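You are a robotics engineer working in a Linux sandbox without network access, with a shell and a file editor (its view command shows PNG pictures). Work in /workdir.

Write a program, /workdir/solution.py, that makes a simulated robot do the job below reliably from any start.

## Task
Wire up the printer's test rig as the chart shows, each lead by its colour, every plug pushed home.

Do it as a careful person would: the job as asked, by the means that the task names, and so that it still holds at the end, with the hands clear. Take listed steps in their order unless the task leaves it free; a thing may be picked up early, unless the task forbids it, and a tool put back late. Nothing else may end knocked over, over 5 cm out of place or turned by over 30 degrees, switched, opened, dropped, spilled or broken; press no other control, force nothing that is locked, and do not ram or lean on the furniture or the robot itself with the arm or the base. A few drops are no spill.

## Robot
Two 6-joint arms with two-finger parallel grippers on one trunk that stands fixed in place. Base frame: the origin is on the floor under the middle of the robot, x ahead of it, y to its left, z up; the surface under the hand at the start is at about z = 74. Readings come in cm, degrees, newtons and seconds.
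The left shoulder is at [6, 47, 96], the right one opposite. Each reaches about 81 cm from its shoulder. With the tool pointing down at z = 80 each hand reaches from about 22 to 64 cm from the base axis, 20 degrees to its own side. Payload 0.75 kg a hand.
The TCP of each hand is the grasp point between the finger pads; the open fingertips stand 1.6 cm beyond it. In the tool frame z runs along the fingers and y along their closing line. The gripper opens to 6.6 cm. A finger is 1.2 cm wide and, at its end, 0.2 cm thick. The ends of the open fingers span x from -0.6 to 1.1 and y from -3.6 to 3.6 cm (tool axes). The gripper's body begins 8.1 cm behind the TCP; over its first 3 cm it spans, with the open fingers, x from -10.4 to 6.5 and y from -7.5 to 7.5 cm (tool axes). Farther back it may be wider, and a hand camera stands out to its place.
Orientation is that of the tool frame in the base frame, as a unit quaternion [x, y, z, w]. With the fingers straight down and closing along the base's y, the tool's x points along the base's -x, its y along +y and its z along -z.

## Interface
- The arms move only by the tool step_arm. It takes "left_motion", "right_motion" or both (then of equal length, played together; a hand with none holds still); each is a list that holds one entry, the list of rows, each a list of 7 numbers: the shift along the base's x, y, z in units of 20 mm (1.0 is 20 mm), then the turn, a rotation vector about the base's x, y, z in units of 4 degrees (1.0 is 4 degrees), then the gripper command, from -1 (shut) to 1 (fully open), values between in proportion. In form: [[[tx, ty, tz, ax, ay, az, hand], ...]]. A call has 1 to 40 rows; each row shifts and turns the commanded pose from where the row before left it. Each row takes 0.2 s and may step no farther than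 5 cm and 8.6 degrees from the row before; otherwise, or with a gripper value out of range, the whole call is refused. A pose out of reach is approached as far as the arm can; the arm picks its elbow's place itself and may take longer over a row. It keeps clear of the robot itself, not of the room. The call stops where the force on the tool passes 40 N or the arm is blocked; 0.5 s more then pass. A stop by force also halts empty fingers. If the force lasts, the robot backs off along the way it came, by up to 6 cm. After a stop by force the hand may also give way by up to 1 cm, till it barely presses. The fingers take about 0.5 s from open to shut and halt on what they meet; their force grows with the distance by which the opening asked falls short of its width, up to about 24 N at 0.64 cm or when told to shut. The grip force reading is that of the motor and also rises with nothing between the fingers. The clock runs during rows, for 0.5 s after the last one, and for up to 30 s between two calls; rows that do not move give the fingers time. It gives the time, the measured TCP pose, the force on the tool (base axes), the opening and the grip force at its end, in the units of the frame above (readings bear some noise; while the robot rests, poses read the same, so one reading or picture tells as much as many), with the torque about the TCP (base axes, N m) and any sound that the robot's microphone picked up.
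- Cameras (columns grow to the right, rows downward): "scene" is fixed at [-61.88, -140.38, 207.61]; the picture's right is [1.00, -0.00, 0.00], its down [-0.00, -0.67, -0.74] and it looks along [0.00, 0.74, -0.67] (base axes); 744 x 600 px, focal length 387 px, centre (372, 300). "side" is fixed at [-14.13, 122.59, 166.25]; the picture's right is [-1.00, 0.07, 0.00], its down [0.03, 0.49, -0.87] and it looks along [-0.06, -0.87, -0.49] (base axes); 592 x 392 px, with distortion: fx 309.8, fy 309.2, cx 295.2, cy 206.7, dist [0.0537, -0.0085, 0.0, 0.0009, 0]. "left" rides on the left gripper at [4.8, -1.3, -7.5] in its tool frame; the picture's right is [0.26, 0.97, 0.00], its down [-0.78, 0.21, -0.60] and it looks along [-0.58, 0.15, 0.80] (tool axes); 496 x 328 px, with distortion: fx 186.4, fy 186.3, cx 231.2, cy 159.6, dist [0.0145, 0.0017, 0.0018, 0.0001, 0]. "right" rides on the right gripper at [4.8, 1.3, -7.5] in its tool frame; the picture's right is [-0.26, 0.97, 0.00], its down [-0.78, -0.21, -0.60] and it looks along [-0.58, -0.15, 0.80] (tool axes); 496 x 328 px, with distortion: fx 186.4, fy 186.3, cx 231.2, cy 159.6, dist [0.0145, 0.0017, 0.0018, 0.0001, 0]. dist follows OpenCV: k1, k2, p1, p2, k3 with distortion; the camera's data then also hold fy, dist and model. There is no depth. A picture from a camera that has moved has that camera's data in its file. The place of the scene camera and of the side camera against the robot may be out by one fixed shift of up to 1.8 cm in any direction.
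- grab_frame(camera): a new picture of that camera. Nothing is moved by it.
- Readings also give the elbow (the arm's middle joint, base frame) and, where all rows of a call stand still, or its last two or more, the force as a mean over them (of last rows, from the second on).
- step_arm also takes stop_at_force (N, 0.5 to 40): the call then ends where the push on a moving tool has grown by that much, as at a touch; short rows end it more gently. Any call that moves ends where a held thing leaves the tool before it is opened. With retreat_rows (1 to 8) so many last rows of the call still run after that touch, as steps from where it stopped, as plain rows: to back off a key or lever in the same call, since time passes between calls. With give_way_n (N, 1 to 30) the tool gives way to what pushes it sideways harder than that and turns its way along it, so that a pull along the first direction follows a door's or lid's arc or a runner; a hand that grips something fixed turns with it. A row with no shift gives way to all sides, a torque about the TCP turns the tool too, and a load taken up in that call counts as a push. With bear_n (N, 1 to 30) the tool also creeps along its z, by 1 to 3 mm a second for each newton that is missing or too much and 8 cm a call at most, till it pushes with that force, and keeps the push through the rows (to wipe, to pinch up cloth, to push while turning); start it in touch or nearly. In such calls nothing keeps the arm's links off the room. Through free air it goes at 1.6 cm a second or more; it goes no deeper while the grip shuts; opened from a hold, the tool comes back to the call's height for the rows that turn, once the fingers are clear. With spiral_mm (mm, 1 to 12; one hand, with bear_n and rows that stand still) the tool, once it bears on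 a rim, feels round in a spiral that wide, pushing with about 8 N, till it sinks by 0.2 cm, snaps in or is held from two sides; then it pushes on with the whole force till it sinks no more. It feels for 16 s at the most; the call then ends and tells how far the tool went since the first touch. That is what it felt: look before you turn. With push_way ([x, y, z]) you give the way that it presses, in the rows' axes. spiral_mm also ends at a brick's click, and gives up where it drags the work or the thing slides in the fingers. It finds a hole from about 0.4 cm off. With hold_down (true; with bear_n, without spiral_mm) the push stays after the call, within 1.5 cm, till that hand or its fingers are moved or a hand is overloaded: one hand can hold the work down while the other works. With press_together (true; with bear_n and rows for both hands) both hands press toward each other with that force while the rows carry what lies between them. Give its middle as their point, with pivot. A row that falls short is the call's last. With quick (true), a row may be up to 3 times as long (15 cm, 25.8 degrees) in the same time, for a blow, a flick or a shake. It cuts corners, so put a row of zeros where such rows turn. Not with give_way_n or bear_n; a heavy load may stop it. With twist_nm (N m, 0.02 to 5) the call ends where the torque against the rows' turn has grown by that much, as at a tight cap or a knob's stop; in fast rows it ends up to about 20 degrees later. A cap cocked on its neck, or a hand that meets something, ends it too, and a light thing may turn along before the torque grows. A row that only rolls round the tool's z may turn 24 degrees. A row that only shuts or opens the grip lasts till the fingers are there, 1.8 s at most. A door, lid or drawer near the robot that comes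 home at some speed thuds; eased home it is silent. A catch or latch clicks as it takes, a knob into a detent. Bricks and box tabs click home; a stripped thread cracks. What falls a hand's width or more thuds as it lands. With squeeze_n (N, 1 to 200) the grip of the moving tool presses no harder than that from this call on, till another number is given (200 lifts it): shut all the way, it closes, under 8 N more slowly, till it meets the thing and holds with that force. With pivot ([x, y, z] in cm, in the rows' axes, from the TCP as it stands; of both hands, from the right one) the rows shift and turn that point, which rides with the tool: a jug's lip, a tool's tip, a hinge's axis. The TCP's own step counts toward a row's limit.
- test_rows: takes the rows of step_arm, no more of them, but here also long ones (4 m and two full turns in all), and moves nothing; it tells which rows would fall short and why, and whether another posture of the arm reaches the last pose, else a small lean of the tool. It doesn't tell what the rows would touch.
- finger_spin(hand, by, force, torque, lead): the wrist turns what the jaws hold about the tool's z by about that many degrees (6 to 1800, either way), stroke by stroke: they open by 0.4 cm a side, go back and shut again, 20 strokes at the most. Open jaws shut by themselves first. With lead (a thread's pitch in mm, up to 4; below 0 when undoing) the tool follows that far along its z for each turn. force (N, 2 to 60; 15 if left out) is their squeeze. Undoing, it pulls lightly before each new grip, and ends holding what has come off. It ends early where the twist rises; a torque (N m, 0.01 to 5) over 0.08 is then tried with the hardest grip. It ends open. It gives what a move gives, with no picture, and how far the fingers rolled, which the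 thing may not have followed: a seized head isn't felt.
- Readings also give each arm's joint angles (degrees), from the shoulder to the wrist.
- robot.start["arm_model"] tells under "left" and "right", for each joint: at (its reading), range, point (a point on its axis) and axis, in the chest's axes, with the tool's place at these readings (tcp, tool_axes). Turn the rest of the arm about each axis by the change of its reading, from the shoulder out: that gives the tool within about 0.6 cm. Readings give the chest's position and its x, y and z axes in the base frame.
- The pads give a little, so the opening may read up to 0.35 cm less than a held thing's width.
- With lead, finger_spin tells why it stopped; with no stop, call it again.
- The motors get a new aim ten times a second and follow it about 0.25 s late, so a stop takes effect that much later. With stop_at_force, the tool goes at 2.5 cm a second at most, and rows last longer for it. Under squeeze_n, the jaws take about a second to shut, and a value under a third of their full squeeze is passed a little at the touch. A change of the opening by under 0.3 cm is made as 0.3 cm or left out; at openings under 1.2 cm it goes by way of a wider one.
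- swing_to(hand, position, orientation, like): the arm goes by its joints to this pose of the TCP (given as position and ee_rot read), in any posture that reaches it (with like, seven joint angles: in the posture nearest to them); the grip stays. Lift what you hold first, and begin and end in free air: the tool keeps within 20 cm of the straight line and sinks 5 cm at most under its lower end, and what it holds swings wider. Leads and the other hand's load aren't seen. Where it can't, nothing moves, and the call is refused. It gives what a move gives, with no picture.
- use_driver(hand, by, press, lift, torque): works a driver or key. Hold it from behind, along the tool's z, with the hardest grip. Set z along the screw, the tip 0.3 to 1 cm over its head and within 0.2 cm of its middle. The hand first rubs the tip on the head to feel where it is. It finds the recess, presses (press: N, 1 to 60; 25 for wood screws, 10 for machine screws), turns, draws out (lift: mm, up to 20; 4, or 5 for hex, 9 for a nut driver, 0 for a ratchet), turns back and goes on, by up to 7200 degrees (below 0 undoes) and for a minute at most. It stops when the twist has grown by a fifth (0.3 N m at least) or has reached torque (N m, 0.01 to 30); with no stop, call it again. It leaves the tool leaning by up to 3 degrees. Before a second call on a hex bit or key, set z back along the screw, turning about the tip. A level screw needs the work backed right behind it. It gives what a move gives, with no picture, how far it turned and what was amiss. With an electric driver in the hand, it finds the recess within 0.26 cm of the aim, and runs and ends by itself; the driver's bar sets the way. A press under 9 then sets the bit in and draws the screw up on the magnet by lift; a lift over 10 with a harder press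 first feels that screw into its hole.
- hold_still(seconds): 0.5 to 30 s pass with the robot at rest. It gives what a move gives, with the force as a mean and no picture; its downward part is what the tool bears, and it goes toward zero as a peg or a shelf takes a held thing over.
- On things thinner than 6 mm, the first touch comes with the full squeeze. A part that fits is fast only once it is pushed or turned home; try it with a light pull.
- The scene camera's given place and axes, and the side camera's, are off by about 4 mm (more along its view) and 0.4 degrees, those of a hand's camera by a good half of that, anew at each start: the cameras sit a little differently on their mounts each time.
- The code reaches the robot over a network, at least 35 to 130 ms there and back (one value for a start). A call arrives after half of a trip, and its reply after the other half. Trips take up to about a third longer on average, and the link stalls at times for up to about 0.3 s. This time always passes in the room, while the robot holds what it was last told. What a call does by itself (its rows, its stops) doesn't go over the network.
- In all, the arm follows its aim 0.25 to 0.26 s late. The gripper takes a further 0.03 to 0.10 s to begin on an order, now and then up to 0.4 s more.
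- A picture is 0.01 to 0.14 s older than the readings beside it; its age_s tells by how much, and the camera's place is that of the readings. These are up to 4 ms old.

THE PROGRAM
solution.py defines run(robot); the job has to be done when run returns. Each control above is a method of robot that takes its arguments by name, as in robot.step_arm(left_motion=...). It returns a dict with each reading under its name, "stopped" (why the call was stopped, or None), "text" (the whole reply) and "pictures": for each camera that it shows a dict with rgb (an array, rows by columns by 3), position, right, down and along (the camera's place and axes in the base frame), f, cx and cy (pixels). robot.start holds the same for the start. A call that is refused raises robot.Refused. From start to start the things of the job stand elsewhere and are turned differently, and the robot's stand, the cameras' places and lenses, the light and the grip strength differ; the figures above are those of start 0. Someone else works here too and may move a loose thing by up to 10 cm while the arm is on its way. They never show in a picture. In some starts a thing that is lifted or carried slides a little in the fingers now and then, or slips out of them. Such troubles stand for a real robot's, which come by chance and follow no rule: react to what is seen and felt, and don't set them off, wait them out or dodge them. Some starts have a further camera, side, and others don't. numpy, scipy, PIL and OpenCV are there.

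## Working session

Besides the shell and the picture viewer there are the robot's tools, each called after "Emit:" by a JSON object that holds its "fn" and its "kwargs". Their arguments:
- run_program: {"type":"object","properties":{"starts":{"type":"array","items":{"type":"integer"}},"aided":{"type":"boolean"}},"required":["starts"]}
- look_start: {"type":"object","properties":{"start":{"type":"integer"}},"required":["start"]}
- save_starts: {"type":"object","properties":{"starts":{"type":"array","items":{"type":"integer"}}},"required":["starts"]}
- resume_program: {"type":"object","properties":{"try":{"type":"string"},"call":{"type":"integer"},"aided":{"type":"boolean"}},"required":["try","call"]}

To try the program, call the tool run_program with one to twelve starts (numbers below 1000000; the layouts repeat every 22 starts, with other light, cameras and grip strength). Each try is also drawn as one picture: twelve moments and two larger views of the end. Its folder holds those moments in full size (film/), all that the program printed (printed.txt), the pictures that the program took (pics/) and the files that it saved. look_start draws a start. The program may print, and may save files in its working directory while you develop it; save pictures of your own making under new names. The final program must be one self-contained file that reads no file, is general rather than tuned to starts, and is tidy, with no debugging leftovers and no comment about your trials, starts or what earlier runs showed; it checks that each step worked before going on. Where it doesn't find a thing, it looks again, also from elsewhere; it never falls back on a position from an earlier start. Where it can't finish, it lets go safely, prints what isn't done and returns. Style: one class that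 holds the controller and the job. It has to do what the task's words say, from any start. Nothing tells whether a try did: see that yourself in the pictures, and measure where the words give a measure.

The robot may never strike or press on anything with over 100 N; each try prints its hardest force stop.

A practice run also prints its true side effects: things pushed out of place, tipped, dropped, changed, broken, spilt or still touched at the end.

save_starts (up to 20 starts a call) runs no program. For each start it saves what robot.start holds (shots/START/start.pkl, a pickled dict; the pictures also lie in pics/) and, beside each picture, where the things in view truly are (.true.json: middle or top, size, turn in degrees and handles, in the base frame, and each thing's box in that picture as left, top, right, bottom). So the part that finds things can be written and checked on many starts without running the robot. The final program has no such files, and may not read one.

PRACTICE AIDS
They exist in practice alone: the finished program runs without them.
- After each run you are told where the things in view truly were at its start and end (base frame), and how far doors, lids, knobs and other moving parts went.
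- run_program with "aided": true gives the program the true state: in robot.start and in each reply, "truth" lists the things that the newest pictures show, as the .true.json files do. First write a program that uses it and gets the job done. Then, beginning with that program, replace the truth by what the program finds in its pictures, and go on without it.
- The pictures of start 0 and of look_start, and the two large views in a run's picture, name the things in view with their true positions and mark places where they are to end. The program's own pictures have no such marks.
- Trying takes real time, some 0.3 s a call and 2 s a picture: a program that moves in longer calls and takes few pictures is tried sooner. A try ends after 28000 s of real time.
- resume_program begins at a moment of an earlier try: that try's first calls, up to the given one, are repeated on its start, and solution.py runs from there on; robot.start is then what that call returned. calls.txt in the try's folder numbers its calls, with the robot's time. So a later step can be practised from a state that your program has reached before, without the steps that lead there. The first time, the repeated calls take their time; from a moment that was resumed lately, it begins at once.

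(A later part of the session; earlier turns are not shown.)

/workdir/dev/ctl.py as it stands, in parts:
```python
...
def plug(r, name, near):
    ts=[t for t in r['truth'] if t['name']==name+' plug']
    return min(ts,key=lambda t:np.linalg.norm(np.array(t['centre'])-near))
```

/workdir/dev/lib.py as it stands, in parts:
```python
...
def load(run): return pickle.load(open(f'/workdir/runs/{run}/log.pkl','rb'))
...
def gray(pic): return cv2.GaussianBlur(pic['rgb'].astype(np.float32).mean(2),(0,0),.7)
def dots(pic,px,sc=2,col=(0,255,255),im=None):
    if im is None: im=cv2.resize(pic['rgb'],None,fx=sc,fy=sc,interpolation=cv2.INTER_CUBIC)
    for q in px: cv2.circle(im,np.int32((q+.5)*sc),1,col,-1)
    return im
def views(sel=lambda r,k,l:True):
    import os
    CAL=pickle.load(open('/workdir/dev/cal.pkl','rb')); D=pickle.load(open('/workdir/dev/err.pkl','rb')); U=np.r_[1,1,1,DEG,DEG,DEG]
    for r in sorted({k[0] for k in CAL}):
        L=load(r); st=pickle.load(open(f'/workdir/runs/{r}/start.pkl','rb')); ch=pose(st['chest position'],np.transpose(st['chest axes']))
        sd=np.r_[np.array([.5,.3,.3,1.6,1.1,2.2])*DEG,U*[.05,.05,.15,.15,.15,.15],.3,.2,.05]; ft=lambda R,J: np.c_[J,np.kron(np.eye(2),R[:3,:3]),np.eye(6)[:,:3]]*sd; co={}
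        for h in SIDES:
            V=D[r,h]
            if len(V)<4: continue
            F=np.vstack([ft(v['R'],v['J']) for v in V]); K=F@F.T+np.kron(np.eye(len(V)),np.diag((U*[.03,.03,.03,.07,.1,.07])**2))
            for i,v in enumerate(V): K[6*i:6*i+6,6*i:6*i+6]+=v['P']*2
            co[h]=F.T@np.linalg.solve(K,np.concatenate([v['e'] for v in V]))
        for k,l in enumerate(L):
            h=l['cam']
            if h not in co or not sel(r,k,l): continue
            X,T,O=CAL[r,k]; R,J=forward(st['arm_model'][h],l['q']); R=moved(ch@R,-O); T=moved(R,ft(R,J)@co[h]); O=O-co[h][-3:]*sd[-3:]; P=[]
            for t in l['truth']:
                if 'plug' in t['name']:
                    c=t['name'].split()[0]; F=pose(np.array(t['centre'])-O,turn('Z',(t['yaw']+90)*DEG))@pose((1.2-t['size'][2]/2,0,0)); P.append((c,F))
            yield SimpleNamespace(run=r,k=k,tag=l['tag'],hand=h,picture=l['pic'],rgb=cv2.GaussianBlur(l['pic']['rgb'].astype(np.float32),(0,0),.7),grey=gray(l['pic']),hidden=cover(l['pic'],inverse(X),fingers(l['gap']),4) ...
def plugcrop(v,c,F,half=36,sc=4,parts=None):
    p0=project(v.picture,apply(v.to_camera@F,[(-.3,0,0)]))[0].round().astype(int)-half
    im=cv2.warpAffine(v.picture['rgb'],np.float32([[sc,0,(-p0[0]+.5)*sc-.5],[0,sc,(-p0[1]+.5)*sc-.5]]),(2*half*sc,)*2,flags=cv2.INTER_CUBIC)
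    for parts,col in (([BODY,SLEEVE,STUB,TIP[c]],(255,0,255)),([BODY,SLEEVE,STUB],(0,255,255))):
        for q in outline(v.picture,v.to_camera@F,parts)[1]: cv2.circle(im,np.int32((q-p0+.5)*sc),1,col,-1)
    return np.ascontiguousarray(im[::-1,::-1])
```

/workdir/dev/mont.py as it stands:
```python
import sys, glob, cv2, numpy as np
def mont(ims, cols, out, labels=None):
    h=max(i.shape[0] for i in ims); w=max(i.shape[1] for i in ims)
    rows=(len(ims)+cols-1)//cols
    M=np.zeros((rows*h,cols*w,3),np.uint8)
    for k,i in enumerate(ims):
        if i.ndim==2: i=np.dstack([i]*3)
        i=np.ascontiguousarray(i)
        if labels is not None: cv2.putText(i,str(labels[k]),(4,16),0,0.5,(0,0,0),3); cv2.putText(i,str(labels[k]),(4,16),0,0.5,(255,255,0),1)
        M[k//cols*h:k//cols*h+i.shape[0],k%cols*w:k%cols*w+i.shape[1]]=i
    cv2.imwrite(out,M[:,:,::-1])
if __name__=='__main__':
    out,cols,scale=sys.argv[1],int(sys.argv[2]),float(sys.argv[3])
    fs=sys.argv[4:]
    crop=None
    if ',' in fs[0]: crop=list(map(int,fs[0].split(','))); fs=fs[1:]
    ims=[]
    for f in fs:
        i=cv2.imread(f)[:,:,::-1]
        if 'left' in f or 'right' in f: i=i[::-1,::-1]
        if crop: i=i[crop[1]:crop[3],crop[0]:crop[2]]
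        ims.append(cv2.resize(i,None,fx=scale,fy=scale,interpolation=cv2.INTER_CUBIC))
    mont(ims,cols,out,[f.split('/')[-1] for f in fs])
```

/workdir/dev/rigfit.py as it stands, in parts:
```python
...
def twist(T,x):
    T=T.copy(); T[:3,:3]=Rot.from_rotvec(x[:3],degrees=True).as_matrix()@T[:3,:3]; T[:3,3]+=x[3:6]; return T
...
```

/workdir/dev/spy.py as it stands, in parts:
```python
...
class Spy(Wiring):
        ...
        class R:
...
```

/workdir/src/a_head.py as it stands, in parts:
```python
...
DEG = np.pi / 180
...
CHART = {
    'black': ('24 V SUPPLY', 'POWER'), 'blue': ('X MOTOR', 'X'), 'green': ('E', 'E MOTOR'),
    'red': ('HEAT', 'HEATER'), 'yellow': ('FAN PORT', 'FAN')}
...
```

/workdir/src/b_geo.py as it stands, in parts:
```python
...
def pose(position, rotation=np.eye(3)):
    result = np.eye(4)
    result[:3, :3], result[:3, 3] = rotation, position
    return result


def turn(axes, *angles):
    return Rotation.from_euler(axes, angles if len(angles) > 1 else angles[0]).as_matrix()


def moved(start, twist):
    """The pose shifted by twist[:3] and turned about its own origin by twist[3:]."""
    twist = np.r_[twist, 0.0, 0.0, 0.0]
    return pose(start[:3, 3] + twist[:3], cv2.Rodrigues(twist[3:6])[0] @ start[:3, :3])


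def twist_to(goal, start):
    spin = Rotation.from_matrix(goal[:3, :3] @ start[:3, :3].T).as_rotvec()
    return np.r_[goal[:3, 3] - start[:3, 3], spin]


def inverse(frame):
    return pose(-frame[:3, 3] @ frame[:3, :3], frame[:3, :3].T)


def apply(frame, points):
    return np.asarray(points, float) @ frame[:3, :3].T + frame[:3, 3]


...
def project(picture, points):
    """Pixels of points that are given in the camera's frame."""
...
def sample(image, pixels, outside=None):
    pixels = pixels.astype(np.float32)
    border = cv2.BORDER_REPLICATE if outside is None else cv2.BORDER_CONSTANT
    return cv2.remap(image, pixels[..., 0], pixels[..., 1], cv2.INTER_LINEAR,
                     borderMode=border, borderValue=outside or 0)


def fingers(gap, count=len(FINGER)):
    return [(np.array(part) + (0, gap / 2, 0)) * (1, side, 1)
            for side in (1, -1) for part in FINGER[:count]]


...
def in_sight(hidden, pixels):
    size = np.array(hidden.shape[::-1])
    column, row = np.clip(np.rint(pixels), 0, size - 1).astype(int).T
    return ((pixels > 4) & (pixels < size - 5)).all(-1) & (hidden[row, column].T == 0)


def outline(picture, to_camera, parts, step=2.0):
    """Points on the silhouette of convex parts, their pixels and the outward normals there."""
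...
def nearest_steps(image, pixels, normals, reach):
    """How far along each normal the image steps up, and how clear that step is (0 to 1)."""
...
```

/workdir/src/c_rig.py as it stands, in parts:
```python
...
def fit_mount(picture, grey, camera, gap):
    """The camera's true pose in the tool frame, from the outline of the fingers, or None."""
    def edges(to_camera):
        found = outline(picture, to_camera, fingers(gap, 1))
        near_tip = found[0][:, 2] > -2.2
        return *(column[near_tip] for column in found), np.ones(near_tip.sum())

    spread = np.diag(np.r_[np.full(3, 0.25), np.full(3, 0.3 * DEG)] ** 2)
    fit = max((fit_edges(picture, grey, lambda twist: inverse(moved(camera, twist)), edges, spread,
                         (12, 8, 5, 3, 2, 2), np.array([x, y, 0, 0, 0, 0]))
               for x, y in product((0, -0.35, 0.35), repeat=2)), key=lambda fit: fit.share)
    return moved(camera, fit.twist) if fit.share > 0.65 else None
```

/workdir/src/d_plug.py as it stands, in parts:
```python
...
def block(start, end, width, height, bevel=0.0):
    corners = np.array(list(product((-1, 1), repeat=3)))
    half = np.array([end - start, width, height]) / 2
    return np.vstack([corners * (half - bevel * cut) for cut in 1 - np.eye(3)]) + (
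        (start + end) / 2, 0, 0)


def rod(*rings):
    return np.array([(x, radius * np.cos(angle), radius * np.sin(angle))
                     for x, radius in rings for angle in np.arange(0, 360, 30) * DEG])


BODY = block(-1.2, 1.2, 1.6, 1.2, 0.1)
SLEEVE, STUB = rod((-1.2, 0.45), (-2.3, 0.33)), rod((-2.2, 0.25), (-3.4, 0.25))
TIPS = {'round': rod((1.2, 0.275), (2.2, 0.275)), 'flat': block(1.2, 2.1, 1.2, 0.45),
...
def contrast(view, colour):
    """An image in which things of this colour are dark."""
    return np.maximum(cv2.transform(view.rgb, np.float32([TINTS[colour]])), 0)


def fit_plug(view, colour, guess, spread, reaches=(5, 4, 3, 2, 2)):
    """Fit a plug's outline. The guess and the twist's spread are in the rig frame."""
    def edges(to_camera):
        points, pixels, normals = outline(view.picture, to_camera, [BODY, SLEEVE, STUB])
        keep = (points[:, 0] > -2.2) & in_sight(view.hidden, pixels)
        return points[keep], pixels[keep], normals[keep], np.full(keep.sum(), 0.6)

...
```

View /workdir/v/a.png

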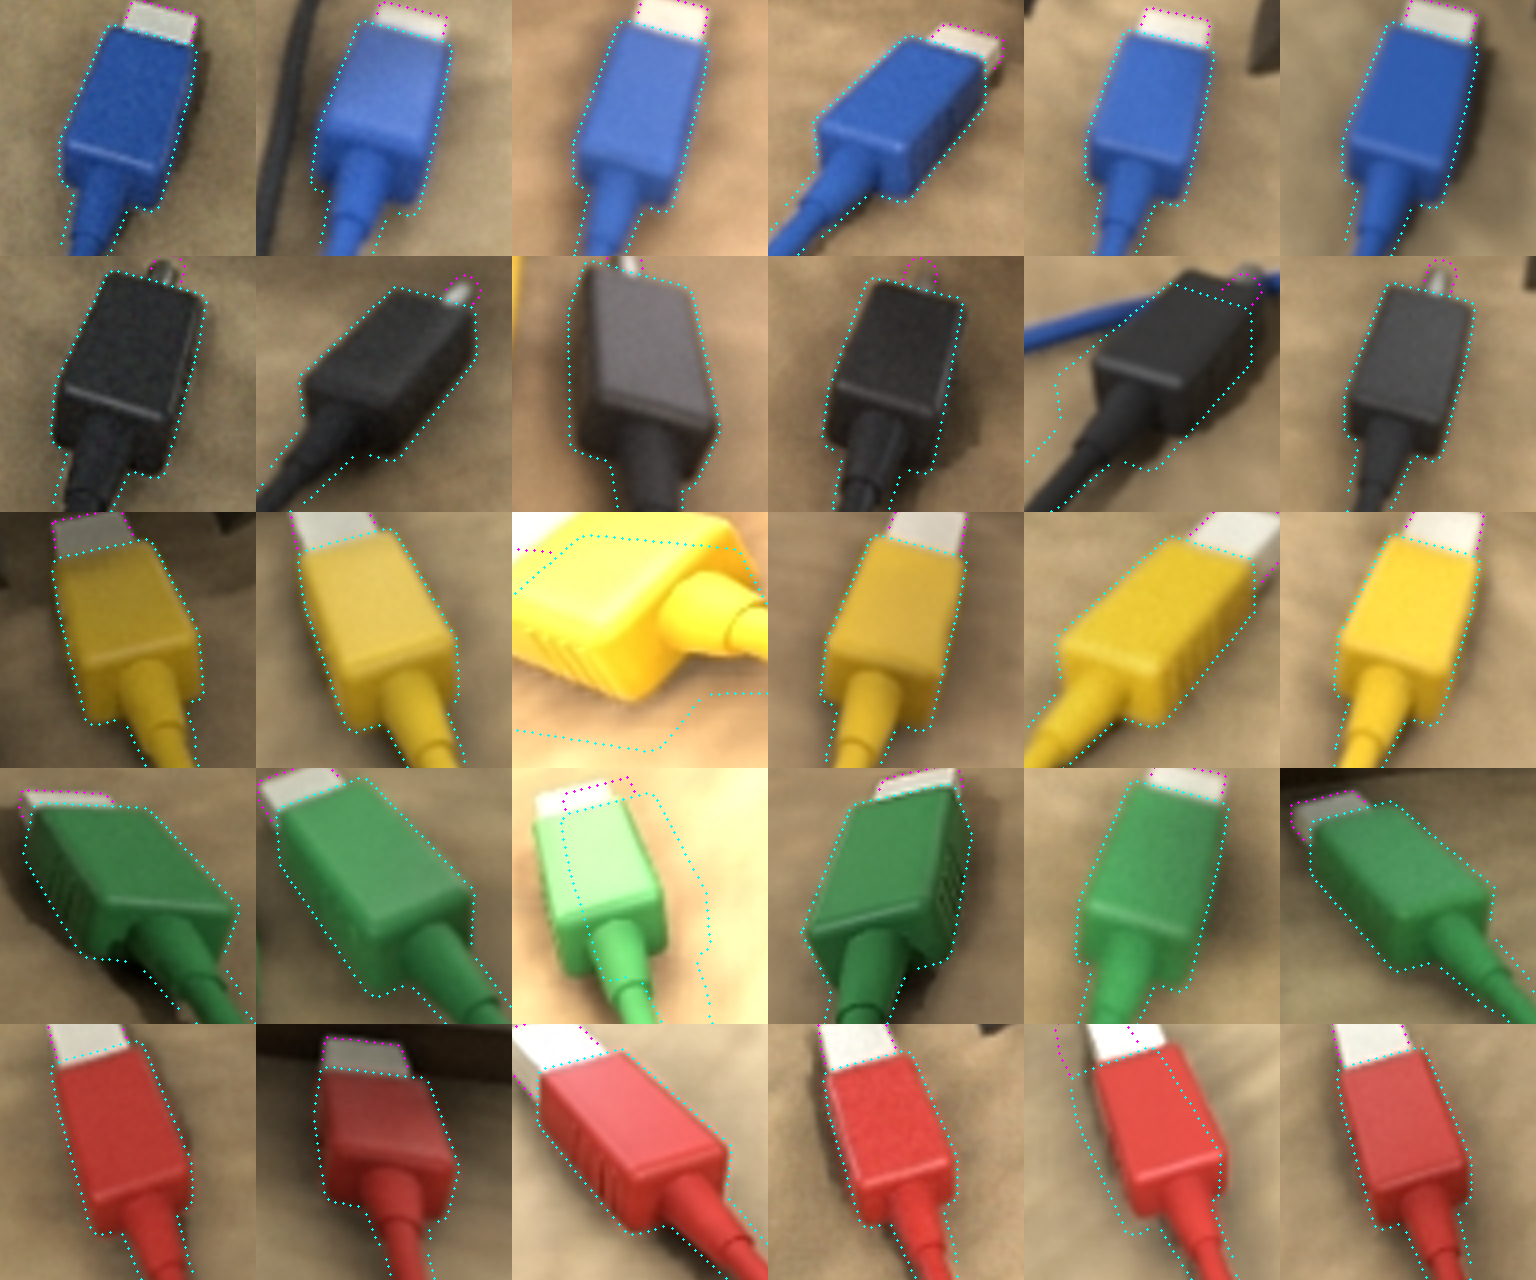

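```bash
cd /workdir/dev; cat > t_plug2.py <<'E'
from lib import *
import lib
from collections import defaultdict
S=np.diag(np.r_[.5,.5,.03,DEG,DEG,6*DEG]**2); E=defaultdict(list); K=[]
for v in views(lambda r,k,l:l['tag']=='above' and r!='010_start11'):
    for c,F in v.truth:
        loc=apply(v.to_camera@F,[(0,0,0),(2,0,0),(-3,0,0),(0,1,0),(0,-1,0)])
        if in_sight(v.hidden,project(v.picture,loc)).all() and np.linalg.norm(loc[0])<16 and F[2,3]<.7:
            f=fit_plug(v,c,F,S,(12,8,5,4,3,2,2))
            if f.share>.7: E[v.run,v.hand].append(np.r_[f.twist[:2],f.twist[5]/DEG]); K.append((v,c,f.pose))
for c in E: print(c,len(E[c]),np.mean(E[c],0),np.std(E[c],0))
def parts(p): return [block(-p[0],p[0],p[1],p[2],p[3]),rod((-1.2,p[4]),(-2.3,p[5])),STUB]
from scipy.optimize import least_squares
p=np.array([1.2,1.6,1.2,.1,.45,.33]); H=np.zeros((6,6)); b=np.zeros(6); gl=defaultdict(list)
def sd(v,F,P,q):
    out=[]
    for part in P:
        h=cv2.convexHull(project(v.picture,apply(v.to_camera@F,part)).astype(np.float32))[:,0].astype(float); a=np.roll(h,-1,0)-h; n=a[:,::-1]*(1,-1); ok=np.hypot(*n.T)>.2; n=n[ok]/np.hypot(*n[ok].T)[:,None]; out.append(((q[:,None]-h[ok])*n).sum(2).max(1))
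    return np.min(out,0)
for v,c,F in K:
    if c=='black': continue
    pt,px,nr=outline(v.picture,v.to_camera@F,parts(p)); k=pt[:,0]>-2.2; pt,px,nr=pt[k],px[k],nr[k]; f,cl=nearest_steps(contrast(v,c),px,nr,3); q=px+nr*f[:,None]
    r0=sd(v,F,parts(p),q); J=np.array([(sd(v,F,parts(p+d),q)-r0)/.02 for d in np.eye(6)*.02]+[(sd(v,moved(F,d),parts(p),q)-r0)/.01 for d in np.eye(6)*.01]+[np.ones(len(q))]).T
    w=cl*2.4/(1+(f/1.5)**2); A=J.T@(J*w[:,None]); A[6:,6:]+=np.diag(np.r_[.5,.5,.08,DEG,DEG,6*DEG,.15]**-2.); B=-J.T@(w*r0)
    X=np.linalg.solve(A[6:,6:],np.c_[A[6:,:6],B[6:]]); H+=A[:6,:6]-A[:6,6:]@X[:,:6]; b+=B[:6]-A[:6,6:]@X[:,6]
print((p+np.linalg.solve(H,b)).round(3).tolist())
E
python3 t_plug2.py
```

```text
('010_start1', 'left') 7 [ 0.28 -0.07 -0.45] [0.05 0.06 0.43]
('010_start1', 'right') 14 [-0.38 -0.05 -0.39] [0.04 0.04 0.45]
('010_start10', 'left') 7 [ 0.6   0.03 -0.41] [0.02 0.04 0.82]
('010_start10', 'right') 7 [-0.43  0.03 -0.31] [0.06 0.07 0.58]
('010_start13', 'left') 11 [-0.18 -0.09 -0.4 ] [0.04 0.06 0.56]
('010_start13', 'right') 8 [ 0.69 -0.1   0.33] [0.04 0.06 0.8 ]
('010_start19', 'left') 9 [-0.36  0.02 -0.46] [0.05 0.05 0.47]
('010_start19', 'right') 2 [ 0.51  0.01 -0.3 ] [0.   0.   0.18]
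('010_start7', 'left') 10 [ 0.38 -0.04 -0.72] [0.03 0.03 0.44]
('010_start7', 'right') 4 [-0.08 -0.05 -0.68] [0.07 0.09 0.54]
('011_start12', 'left') 3 [ 0.45 -0.12 -0.73] [0.01 0.02 0.44]
('011_start12', 'right') 11 [ 0.04 -0.1   0.45] [0.03 0.04 0.45]
('011_start14', 'left') 8 [-0.23  0.13 -0.36] [0.04 0.03 0.45]
('011_start14', 'right') 1 [ 0.16 -0.07  0.44] [0. 0. 0.]
('011_start17', 'left') 2 [ 0.62 -0.05 -1.2 ] [0.   0.   0.09]
('011_start17', 'right') 5 [-0.43 -0.37  0.11] [0.05 0.04 0.16]
('011_start18', 'left') 2 [ 0.12  0.08 -0.39] [0.04 0.01 0.22]
('011_start18', 'right') 2 [ 0.17 -0.12 -0.3 ] [0.02 0.02 0.49]
('011_start2', 'left') 11 [ 0.43  0.21 -0.38] [0.06 0.06 0.59]
('011_start2', 'right') 8 [ 0.22 -0.02 -0.25] [0.04 0.04 0.23]
('011_start4', 'left') 7 [ 0.49 -0.14 -0.36] [0.03 0.04 0.64]
('011_start4', 'right') 5 [ 0.24 -0.42  0.18] [0.07 0.07 0.51]
('011_start6', 'left') 11 [ 0.7  -0.37 -0.36] [0.05 0.03 0.72]
('011_start6', 'right') 4 [0.35 0.06 0.26] [0.03 0.   0.28]
('011_start8', 'left') 8 [-0.47 -0.04 -0.34] [0.04 0.05 0.5 ]
[1.183, 1.575, 1.2, 0.139, 0.411, 0.233]
```

```bash
cd /workdir; python3 - <<'E'
s=open('src/d_plug.py').read()
s=s.replace("block(-1.2, 1.2, 1.6, 1.2, 0.1)","block(-1.19, 1.19, 1.58, 1.2, 0.14)").replace("rod((-1.2, 0.45), (-2.3, 0.33))","rod((-1.2, 0.41), (-2.2, 0.27))").replace("points[:, 0] > -2.2","points[:, 0] > -2.15")
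s+='''

def from_above(view, image, height, outside=0):
    """An image of the view laid onto the map of the bench at a height."""
    local = apply(view.to_camera, MAP + (0, 0, height)).astype(np.float32)
    pixels = project(view.picture, local)
    eye = inverse(view.to_camera)[:3, 3]
    pixels[(local[..., 2] < 3) | (np.linalg.norm(local, axis=2) > 2.1 * eye[2])] = -9
    return sample(image, pixels, outside)


def colour_maps(view):
    """For each colour a map of the bench: 1 where it shows, -1 where not, 0 where hidden."""
    seen = (view.hidden == 0).astype(np.float32)
    red, green, blue = np.log(view.rgb + 8).transpose(2, 0, 1)
    features = np.dstack([red - green, green - blue, green])
    bench = from_above(view, np.dstack([features, seen]), 0)[::4, ::4]
    features -= np.median(bench[bench[..., 3] > 0.9, :3], 0)
    warm, lemon, light = features.transpose(2, 0, 1)
    margins = {
        'blue': np.minimum(-warm - lemon - 0.75, -lemon - 0.4),
        'green': np.minimum(-warm - 0.27, lemon + 0.2),
        'red': np.minimum(warm - 0.16 + 0.2 * np.minimum(light, 0), warm - lemon),
        'yellow': lemon - np.abs(warm) * 0.6 - 0.2 + 0.2 * np.minimum(light, 0),
        'black': np.minimum((-light - 0.4) / 2, 0.27 - np.abs(warm + 0.14) - np.abs(lemon + 0.22))}
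    return {colour: from_above(view, np.clip(margin * 16, -1, 1) * seen, 0.6)
            for colour, margin in margins.items()}


def stencil(eye, plug):
    """Weights that match a plug's shadow on the map, as cast from the eye."""
    weights = np.zeros((2 * STENCIL + 1,) * 2, np.float32)
    for part, weight in ((STUB, 1.5), (SLEEVE, 2.0), (BODY, 1.0)):
        points = apply(plug, part)
        shadow = eye + (points - eye) * ((0.6 - eye[2]) / (points[:, 2:] - eye[2]))
        cells = np.rint((shadow - plug[:3, 3])[:, 1::-1] / CELL + STENCIL).astype(np.int32)
        cv2.fillConvexPoly(weights, cv2.convexHull(cells), weight)
    inside = (weights > 0).astype(np.uint8)
    ring = cv2.dilate(inside, cv2.getStructuringElement(cv2.MORPH_ELLIPSE, (7, 7))) - inside
    return (weights / weights.sum() - ring / ring.sum()).astype(np.float32) / 2


def find_plugs(view, colour, shows):
    """The plugs of a colour that lie in a view, with a score from 0 to 1 for each."""
    eye, found = inverse(view.to_camera)[:3, 3], []
    thick = cv2.blur(shows, (9, 9)) > 0.7
    padded = np.pad(shows, STENCIL + 4)
    yaws = np.arange(-180, 180, 10) * DEG
    for column, row, width, height, _ in cv2.connectedComponentsWithStats(np.uint8(thick))[2][1:]:
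        if max(width, height) * CELL > 7:
            continue
        middle = MAP[row + height // 2, column + width // 2] + (0, 0, 0.6)
        window = padded[row:, column:][:height + 2 * STENCIL + 8, :width + 2 * STENCIL + 8]
        scores = np.array([cv2.matchTemplate(window, stencil(eye, pose(middle, turn('Z', yaw))),
                                             cv2.TM_CCORR) for yaw in yaws])
        while scores.max() > 0.5:
            index, down, across = np.unravel_index(scores.argmax(), scores.shape)
            place = MAP[row, column] + ((down - 4) * CELL, (across - 4) * CELL, 0.6)
            fit = fit_plug(view, colour, pose(place, turn('Z', yaws[index])), LYING)
            found.append(SimpleNamespace(colour=colour, pose=fit.pose, match=scores.max(), fit=fit,
                                         score=(scores.max() + fit.share) / 2))
            scores[:, max(down - 10, 0):down + 11, max(across - 10, 0):across + 11] = 0
    return found
'''
s=s.replace("TINTS = ","""CELL, STENCIL = 0.125, 34
MAP = np.dstack(np.meshgrid(np.arange(-30, 0.1, CELL), np.arange(-50, 50, CELL), 0, indexing='ij'))
LYING = np.diag(np.r_[0.3, 0.3, 0.05, 2 * DEG, 2 * DEG, 8 * DEG] ** 2)
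TINTS = """)
open('src/d_plug.py','w').write(s)
E
cd dev; sed -i 's/ O=O-co\[h\]\[-3:\]\*sd\[-3:\];//' lib.py; cat > t_det.py <<'E'
from lib import *
from collections import defaultdict
ims=[];R=[];FP=[];lab=[];t0=time.time();n=0; allp=defaultdict(dict)
COL=dict(blue=(40,90,255),green=(0,200,0),red=(255,0,0),yellow=(255,220,0),black=(0,0,0))
V=list(views(lambda r,k,l:l['tag']==sys.argv[1] and r!='010_start11')); maps={}
for v in V:
    for c,F in v.truth: allp[v.run][c,tuple(F[:2,3].round(0))]=[c,F,0]
for v in V:
    M=colour_maps(v); n+=1; im=maps.setdefault(v.run,np.full(MAP.shape,128,np.uint8))
    im[(M['red']!=0)&(im==128).all(2)]=220
    for c in CHART:
        im[M[c]>0]=COL[c]
        for p in find_plugs(v,c,M[c]):
            T=[t for t in allp[v.run].values() if t[0]==c and np.linalg.norm(t[1][:2,3]-p.pose[:2,3])<.8 and t[1][:3,0]@p.pose[:3,0]>.9]
            if T:
                R.append(np.r_[p.match,p.fit.share,p.fit.count,p.score,twist_to(p.pose,T[0][1])[[0,1,5]]*(1,1,57)])
                for t in T: t[2]=max(t[2],p.score)
            else: FP.append((p.score,v,p))
print((time.time()-t0)/n); R=np.array(R); print(len(R)); print(np.percentile(R,[0,5,25,50,95,100],0))
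print(sorted([(round(float(t[2]),2),r[9:],k[0],k[1][0].item(),k[1][1].item()) for r in allp for k,t in allp[r].items()])[:16])
FP.sort(key=lambda x:-x[0]); print(len(FP))
for s,v,p in FP[:12]: print(round(s,2),v.run,v.k,p.colour,p.pose[:3,3],round(p.match,2),round(p.fit.share,2),p.fit.count)
mont([plugcrop(v,p.colour,p.pose,32,3) for s,v,p in FP[:12]],6,'../v/b.png')
mont([cv2.resize(m[::-1,::-1],None,fx=.65,fy=.65,interpolation=cv2.INTER_AREA) for m in maps.values()],3,'../v/a.png',list(maps))
E
python3 t_det.py survey
```

```text
0.30234066645304364
304
[[ 0.5   0.38 11.    0.45 -0.72 -0.34 -3.37]
 [ 0.53  0.85 18.    0.73  0.02 -0.14 -1.42]
 [ 0.67  0.96 26.    0.81  0.11 -0.07 -0.62]
 [ 0.73  1.   32.    0.85  0.15 -0.03 -0.11]
 [ 0.83  1.   55.85  0.91  0.25  0.1   1.47]
 [ 0.85  1.   67.    0.92  0.46  0.36  8.12]]
[(0.0, '19', 'green', -8.0, -7.0), (0.0, '8', 'green', -8.0, -7.0), (0.0, '8', 'red', -7.0, -21.0), (0.0, '8', 'red', -5.0, -26.0), (0.52, '14', 'black', -13.0, 1.0), (0.73, '17', 'yellow', -5.0, -0.0), (0.76, '18', 'black', -2.0, 6.0), (0.77, '19', 'blue', -3.0, 24.0), (0.8, '14', 'black', -14.0, 6.0), (0.81, '13', 'black', -15.0, 6.0), (0.81, '13', 'red', -7.0, -27.0), (0.81, '19', 'blue', -6.0, 20.0), (0.81, '4', 'blue', -4.0, 22.0), (0.81, '6', 'green', -4.0, 1.0), (0.82, '14', 'blue', -8.0, 19.0), (0.82, '4', 'yellow', -3.0, 1.0)]
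13
0.83 010_start19 10 green [-8.37 -8.15  0.6 ] 0.66 1.0 31
0.76 010_start19 11 green [-8.28 -7.81  0.6 ] 0.77 0.75 36
0.71 010_start19 7 green [-8.24 -8.04  0.6 ] 0.75 0.68 21
0.6 010_start19 9 green [-8.19 -8.07  0.6 ] 0.51 0.69 11
0.57 011_start4 8 black [-5.77 13.9   0.61] 0.5 0.63 17
0.52 011_start17 9 red [ -5.23 -24.16   0.6 ] 0.56 0.48 12
0.52 011_start18 9 black [-20.42 -37.85   0.6 ] 0.52 0.51 22
0.5 011_start4 7 yellow [-4.34 -4.57  0.6 ] 0.52 0.48 12
0.5 011_start2 10 yellow [-10.03   1.14   0.61] 0.51 0.49 17
0.48 011_start18 9 green [ -4.41 -18.7    0.61] 0.5 0.46 12
0.48 010_start1 11 red [ -8.2  -25.78   0.61] 0.53 0.42 13
0.41 010_start19 7 green [-17.31 -11.64   0.59] 0.51 0.31 16
```

View /workdir/v/a.png

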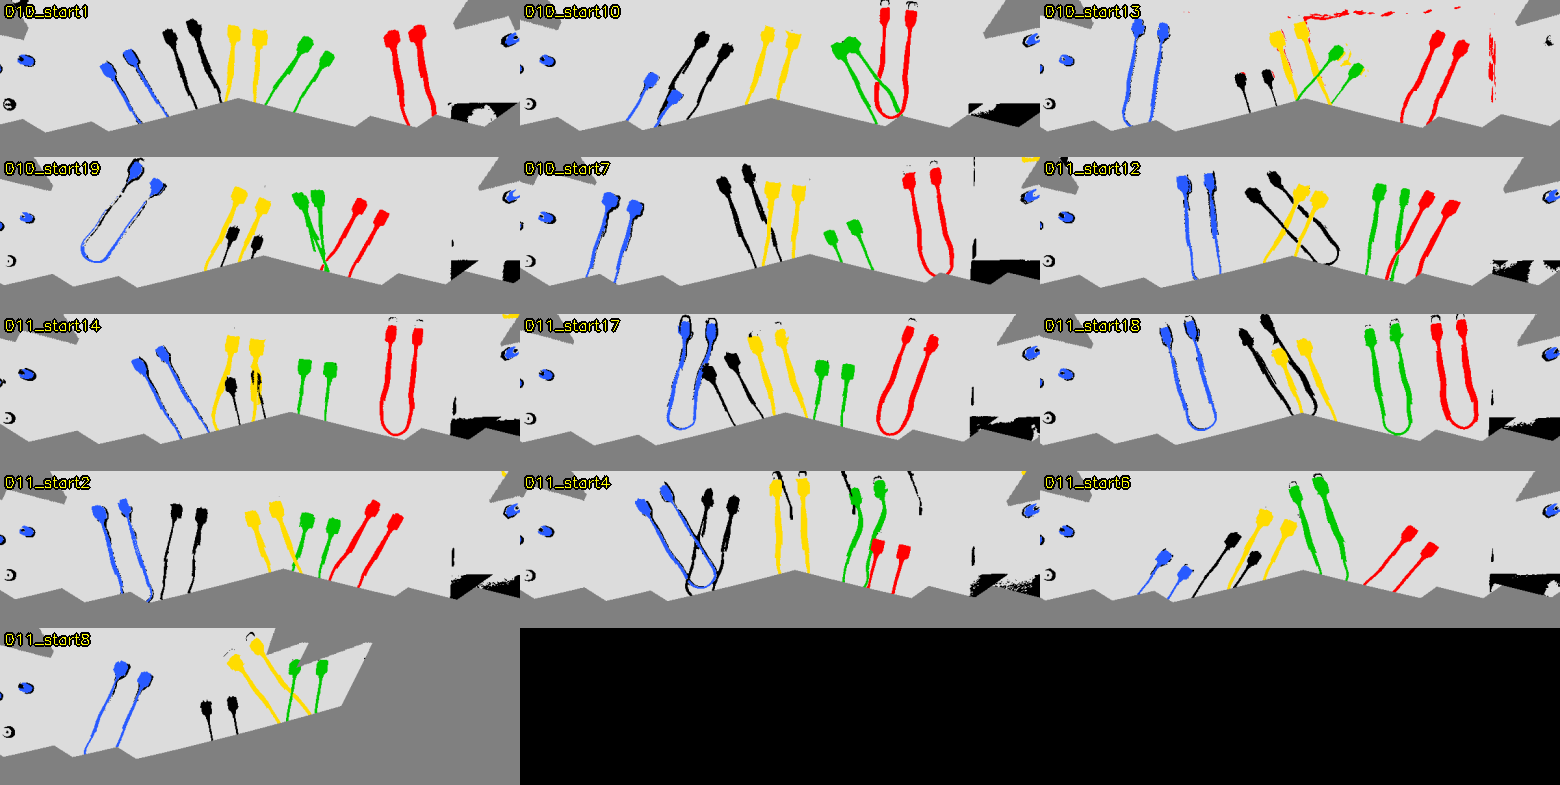

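View /workdir/v/b.png

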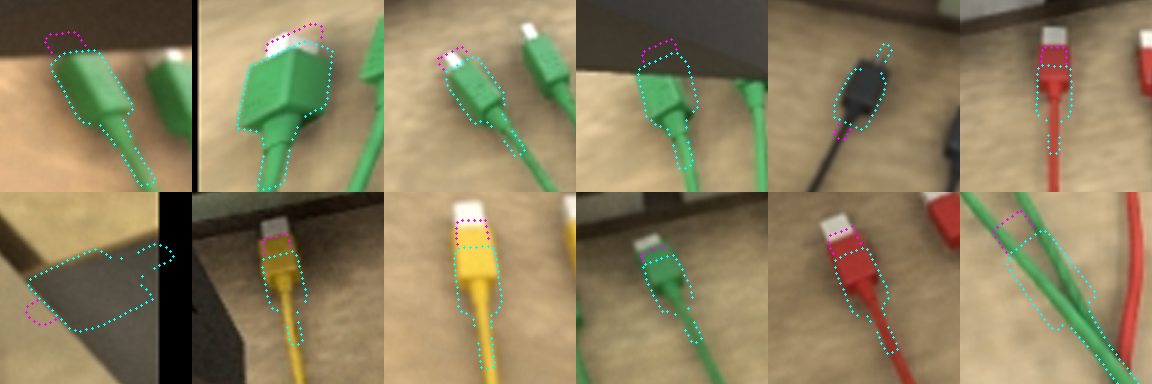

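```bash
cd /workdir/dev; sed -i 's/    return moved(camera, fit.twist) if fit.share > 0.65 else None/    return fit/' ../src/c_rig.py; cat > t_mnt.py <<'E'
from lib import *
ims=[]
for r,h in (('010_start13','right'),('011_start12','right'),('011_start4','right'),('011_start2','left'),('010_start11','left')):
    L=load(r); print(r,h)
    for k,l in enumerate(L):
        if l['cam']==h and k<12:
            g=2.4 if abs(l['gap']-2.4)<.2 else 6.6; f=fit_mount(l['pic'],gray(l['pic']),l['camera'],g); print('  ',k,l['tag'],l['gap'],f.twist*[1,1,1,57,57,57],round(f.share,2))
            if l['tag']=='fingers': ims.append(dots(l['pic'],outline(l['pic'],inverse(moved(l['camera'],f.twist)),fingers(g,1),4)[1])[::-1,::-1][150:500,250:750])
mont(ims,3,'../v/a.png')
E
python3 t_mnt.py
```

```text
010_start13 right
   0 find 6.61 [ 0.29 -0.06 -0.22  0.08 -0.23  0.11] 0.9
   3 find 2.44 [ 0.06 -0.28  0.4   0.01 -0.27 -0.72] 0.77
   5 fingers 2.44 [ 0.13 -0.3   0.21 -0.18 -0.22 -0.89] 0.9
   7 survey 6.58 [ 0.28 -0.02 -0.21  0.3  -0.08  0.2 ] 0.95
   9 survey 6.58 [ 0.27 -0.02 -0.22  0.22 -0.03  0.2 ] 0.97
   11 survey 6.58 [ 0.27 -0.   -0.22  0.27 -0.03  0.26] 0.99
011_start12 right
   0 find 6.61 [-0.66  0.51  1.21  0.64 -0.53  1.57] 0.88
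   3 find 2.36 [-0.27 -0.15  0.24 -0.03 -0.34 -0.96] 0.84
   5 fingers 2.36 [-0.25 -0.14  0.16 -0.12 -0.33 -0.89] 0.89
   7 survey 6.61 [-0.19  0.08 -0.07  0.18 -0.32  0.06] 0.89
   9 survey 6.61 [-0.19  0.09 -0.07  0.24 -0.33  0.1 ] 0.97
   11 survey 6.61 [-0.19  0.1  -0.07  0.28 -0.34  0.11] 0.97
011_start4 right
   0 find 6.59 [-0.07 -0.06 -0.    0.15 -0.18 -0.05] 0.86
   3 find 2.45 [-0.25 -0.32  0.54 -0.15 -0.37 -1.02] 0.79
   5 fingers 2.45 [-0.28 -0.32  0.58 -0.05 -0.23 -1.06] 0.86
   7 survey 6.59 [-0.09 -0.05  0.05  0.2  -0.12 -0.  ] 0.94
   9 survey 6.59 [-0.27 -0.53  0.66 -0.16 -0.24 -1.29] 0.91
   11 survey 6.59 [-0.08 -0.08  0.04  0.08 -0.15 -0.07] 0.96
011_start2 left
   1 find 6.59 [-0.04  0.02 -0.04 -0.37  0.08  0.04] 0.91
   2 find 2.37 [ 0.05  0.03 -0.18 -0.24 -0.07  0.12] 0.75
   4 fingers 2.37 [ 0.02  0.03 -0.19 -0.22  0.14  0.09] 0.91
   6 survey 6.59 [-0.03 -0.   -0.05 -0.39 -0.   -0.05] 0.98
   8 survey 6.59 [-0.03  0.01 -0.04 -0.36 -0.05 -0.02] 0.99
   10 survey 6.59 [-0.03  0.02 -0.06 -0.33 -0.02  0.  ] 0.96
010_start11 left
   1 find 6.59 [-0.17 -0.04  0.2  -0.16  0.05 -0.13] 0.85
   2 find 2.38 [-0.09 -0.08  0.01 -0.21  0.12 -0.18] 0.88
   4 fingers 2.38 [-0.12 -0.08  0.03 -0.27  0.32 -0.21] 0.84
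   6 survey 6.59 [-0.19 -0.05  0.2  -0.15  0.19 -0.15] 1.0
   8 survey 6.59 [-0.18 -0.06  0.21 -0.22  0.15 -0.17] 1.0
   10 survey 6.59 [-0.18 -0.07  0.22 -0.26  0.1  -0.2 ] 0.94
```

```bash
cd /workdir; python3 - <<'E'
import pickle,numpy as np
np.set_printoptions(precision=2,suppress=True,linewidth=190)
st=pickle.load(open('runs/011_start2/start.pkl','rb'))
print(st['arm_model']['left']['range'],st['arm_model']['right']['range'])
E
cat dev/e7.py | head -60; grep -n "snap" -B6 -A3 runs/009_start5/printed.txt | cut -c1-220 | head -50
```

```text
[[-175.0, 175.0], [-104.0, 70.0], [0.0, 0.0], [2.0, 178.0], [-175.0, 175.0], [-105.0, 126.0], [-175.0, 175.0]] [[-175.0, 175.0], [-104.0, 70.0], [0.0, 0.0], [2.0, 178.0], [-175.0, 175.0], [-105.0, 126.0], [-175.0, 175.0]]
def run(robot):
    d = Ctl(robot); h='right'
    def show():
        t=plug(d.last,'red',d.pose(h)[0]); print('          ',t['centre'],t['yaw']+90,t['tilt'])
    R=tool_rot(0,25); P=lambda x,y=0,z=0:frame((49.85+x,-21.22+y,78.6+z),R)
    d.go(h,P(-2)); d.go(h,P(-1))
    for y,z in ((0,0),(.15,0),(-.15,0),(0,.15),(0,-.15),(.25,0),(-.25,0),(0,.25),(0,-.25),(0,0)):
        print('--',y,z)
        d.go(h,P(-1.3,y,z),say=False); d.go(h,P(-.7,y,z),say=False); d.go(h,P(-.25,y,z)); d.go(h,P(.4,y,z),F=(2,0,0)); show()
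    for f in (10,18,24,30):
        r=d.go(h,P(1.1),F=(f,0,0),v=2,w=3); show()
        if r.get('heard'): break
    d.snap(h); d.save()
39--- 0 0
40- tgt [ 49.6  -21.22  78.6 ] err [-0.08 -0.09 -0.05] [0.1 0.  0. ] F [-6.7, -3.9, 2.9] M [-0.05, 0.01, -0.14] 1.48 
41- tgt [ 50.25 -21.22  78.6 ] err [-0.24 -0.01 -0.04] [-0.2  0.3 -0. ] F [-13.3, -5.9, 3.3] M [0.08, -0.05, 0.04] 1.48 
42-           [51.3, -21.0, 77.4] -1.0 90
43- tgt [ 50.95 -21.22  78.6 ] err [ 0.01  0.   -0.01] [-0.2  0.2  0.2] F [-16.7, -3.4, 2.4] M [0.09, 0.15, 0.03] 1.48 
44-           [52.2, -21.0, 77.4] 0.0 90
45:       ['heard: snap']
46: tgt [ 50.95 -21.22  78.6 ] err [ 0.24 -0.02 -0.05] [ 0.1 -0.1  0.2] F [-12.3, 6.6, -0.2] M [-0.05, 0.44, 0.04] 1.48 snap
47-           [52.5, -21.0, 77.4] 0.0 90
```

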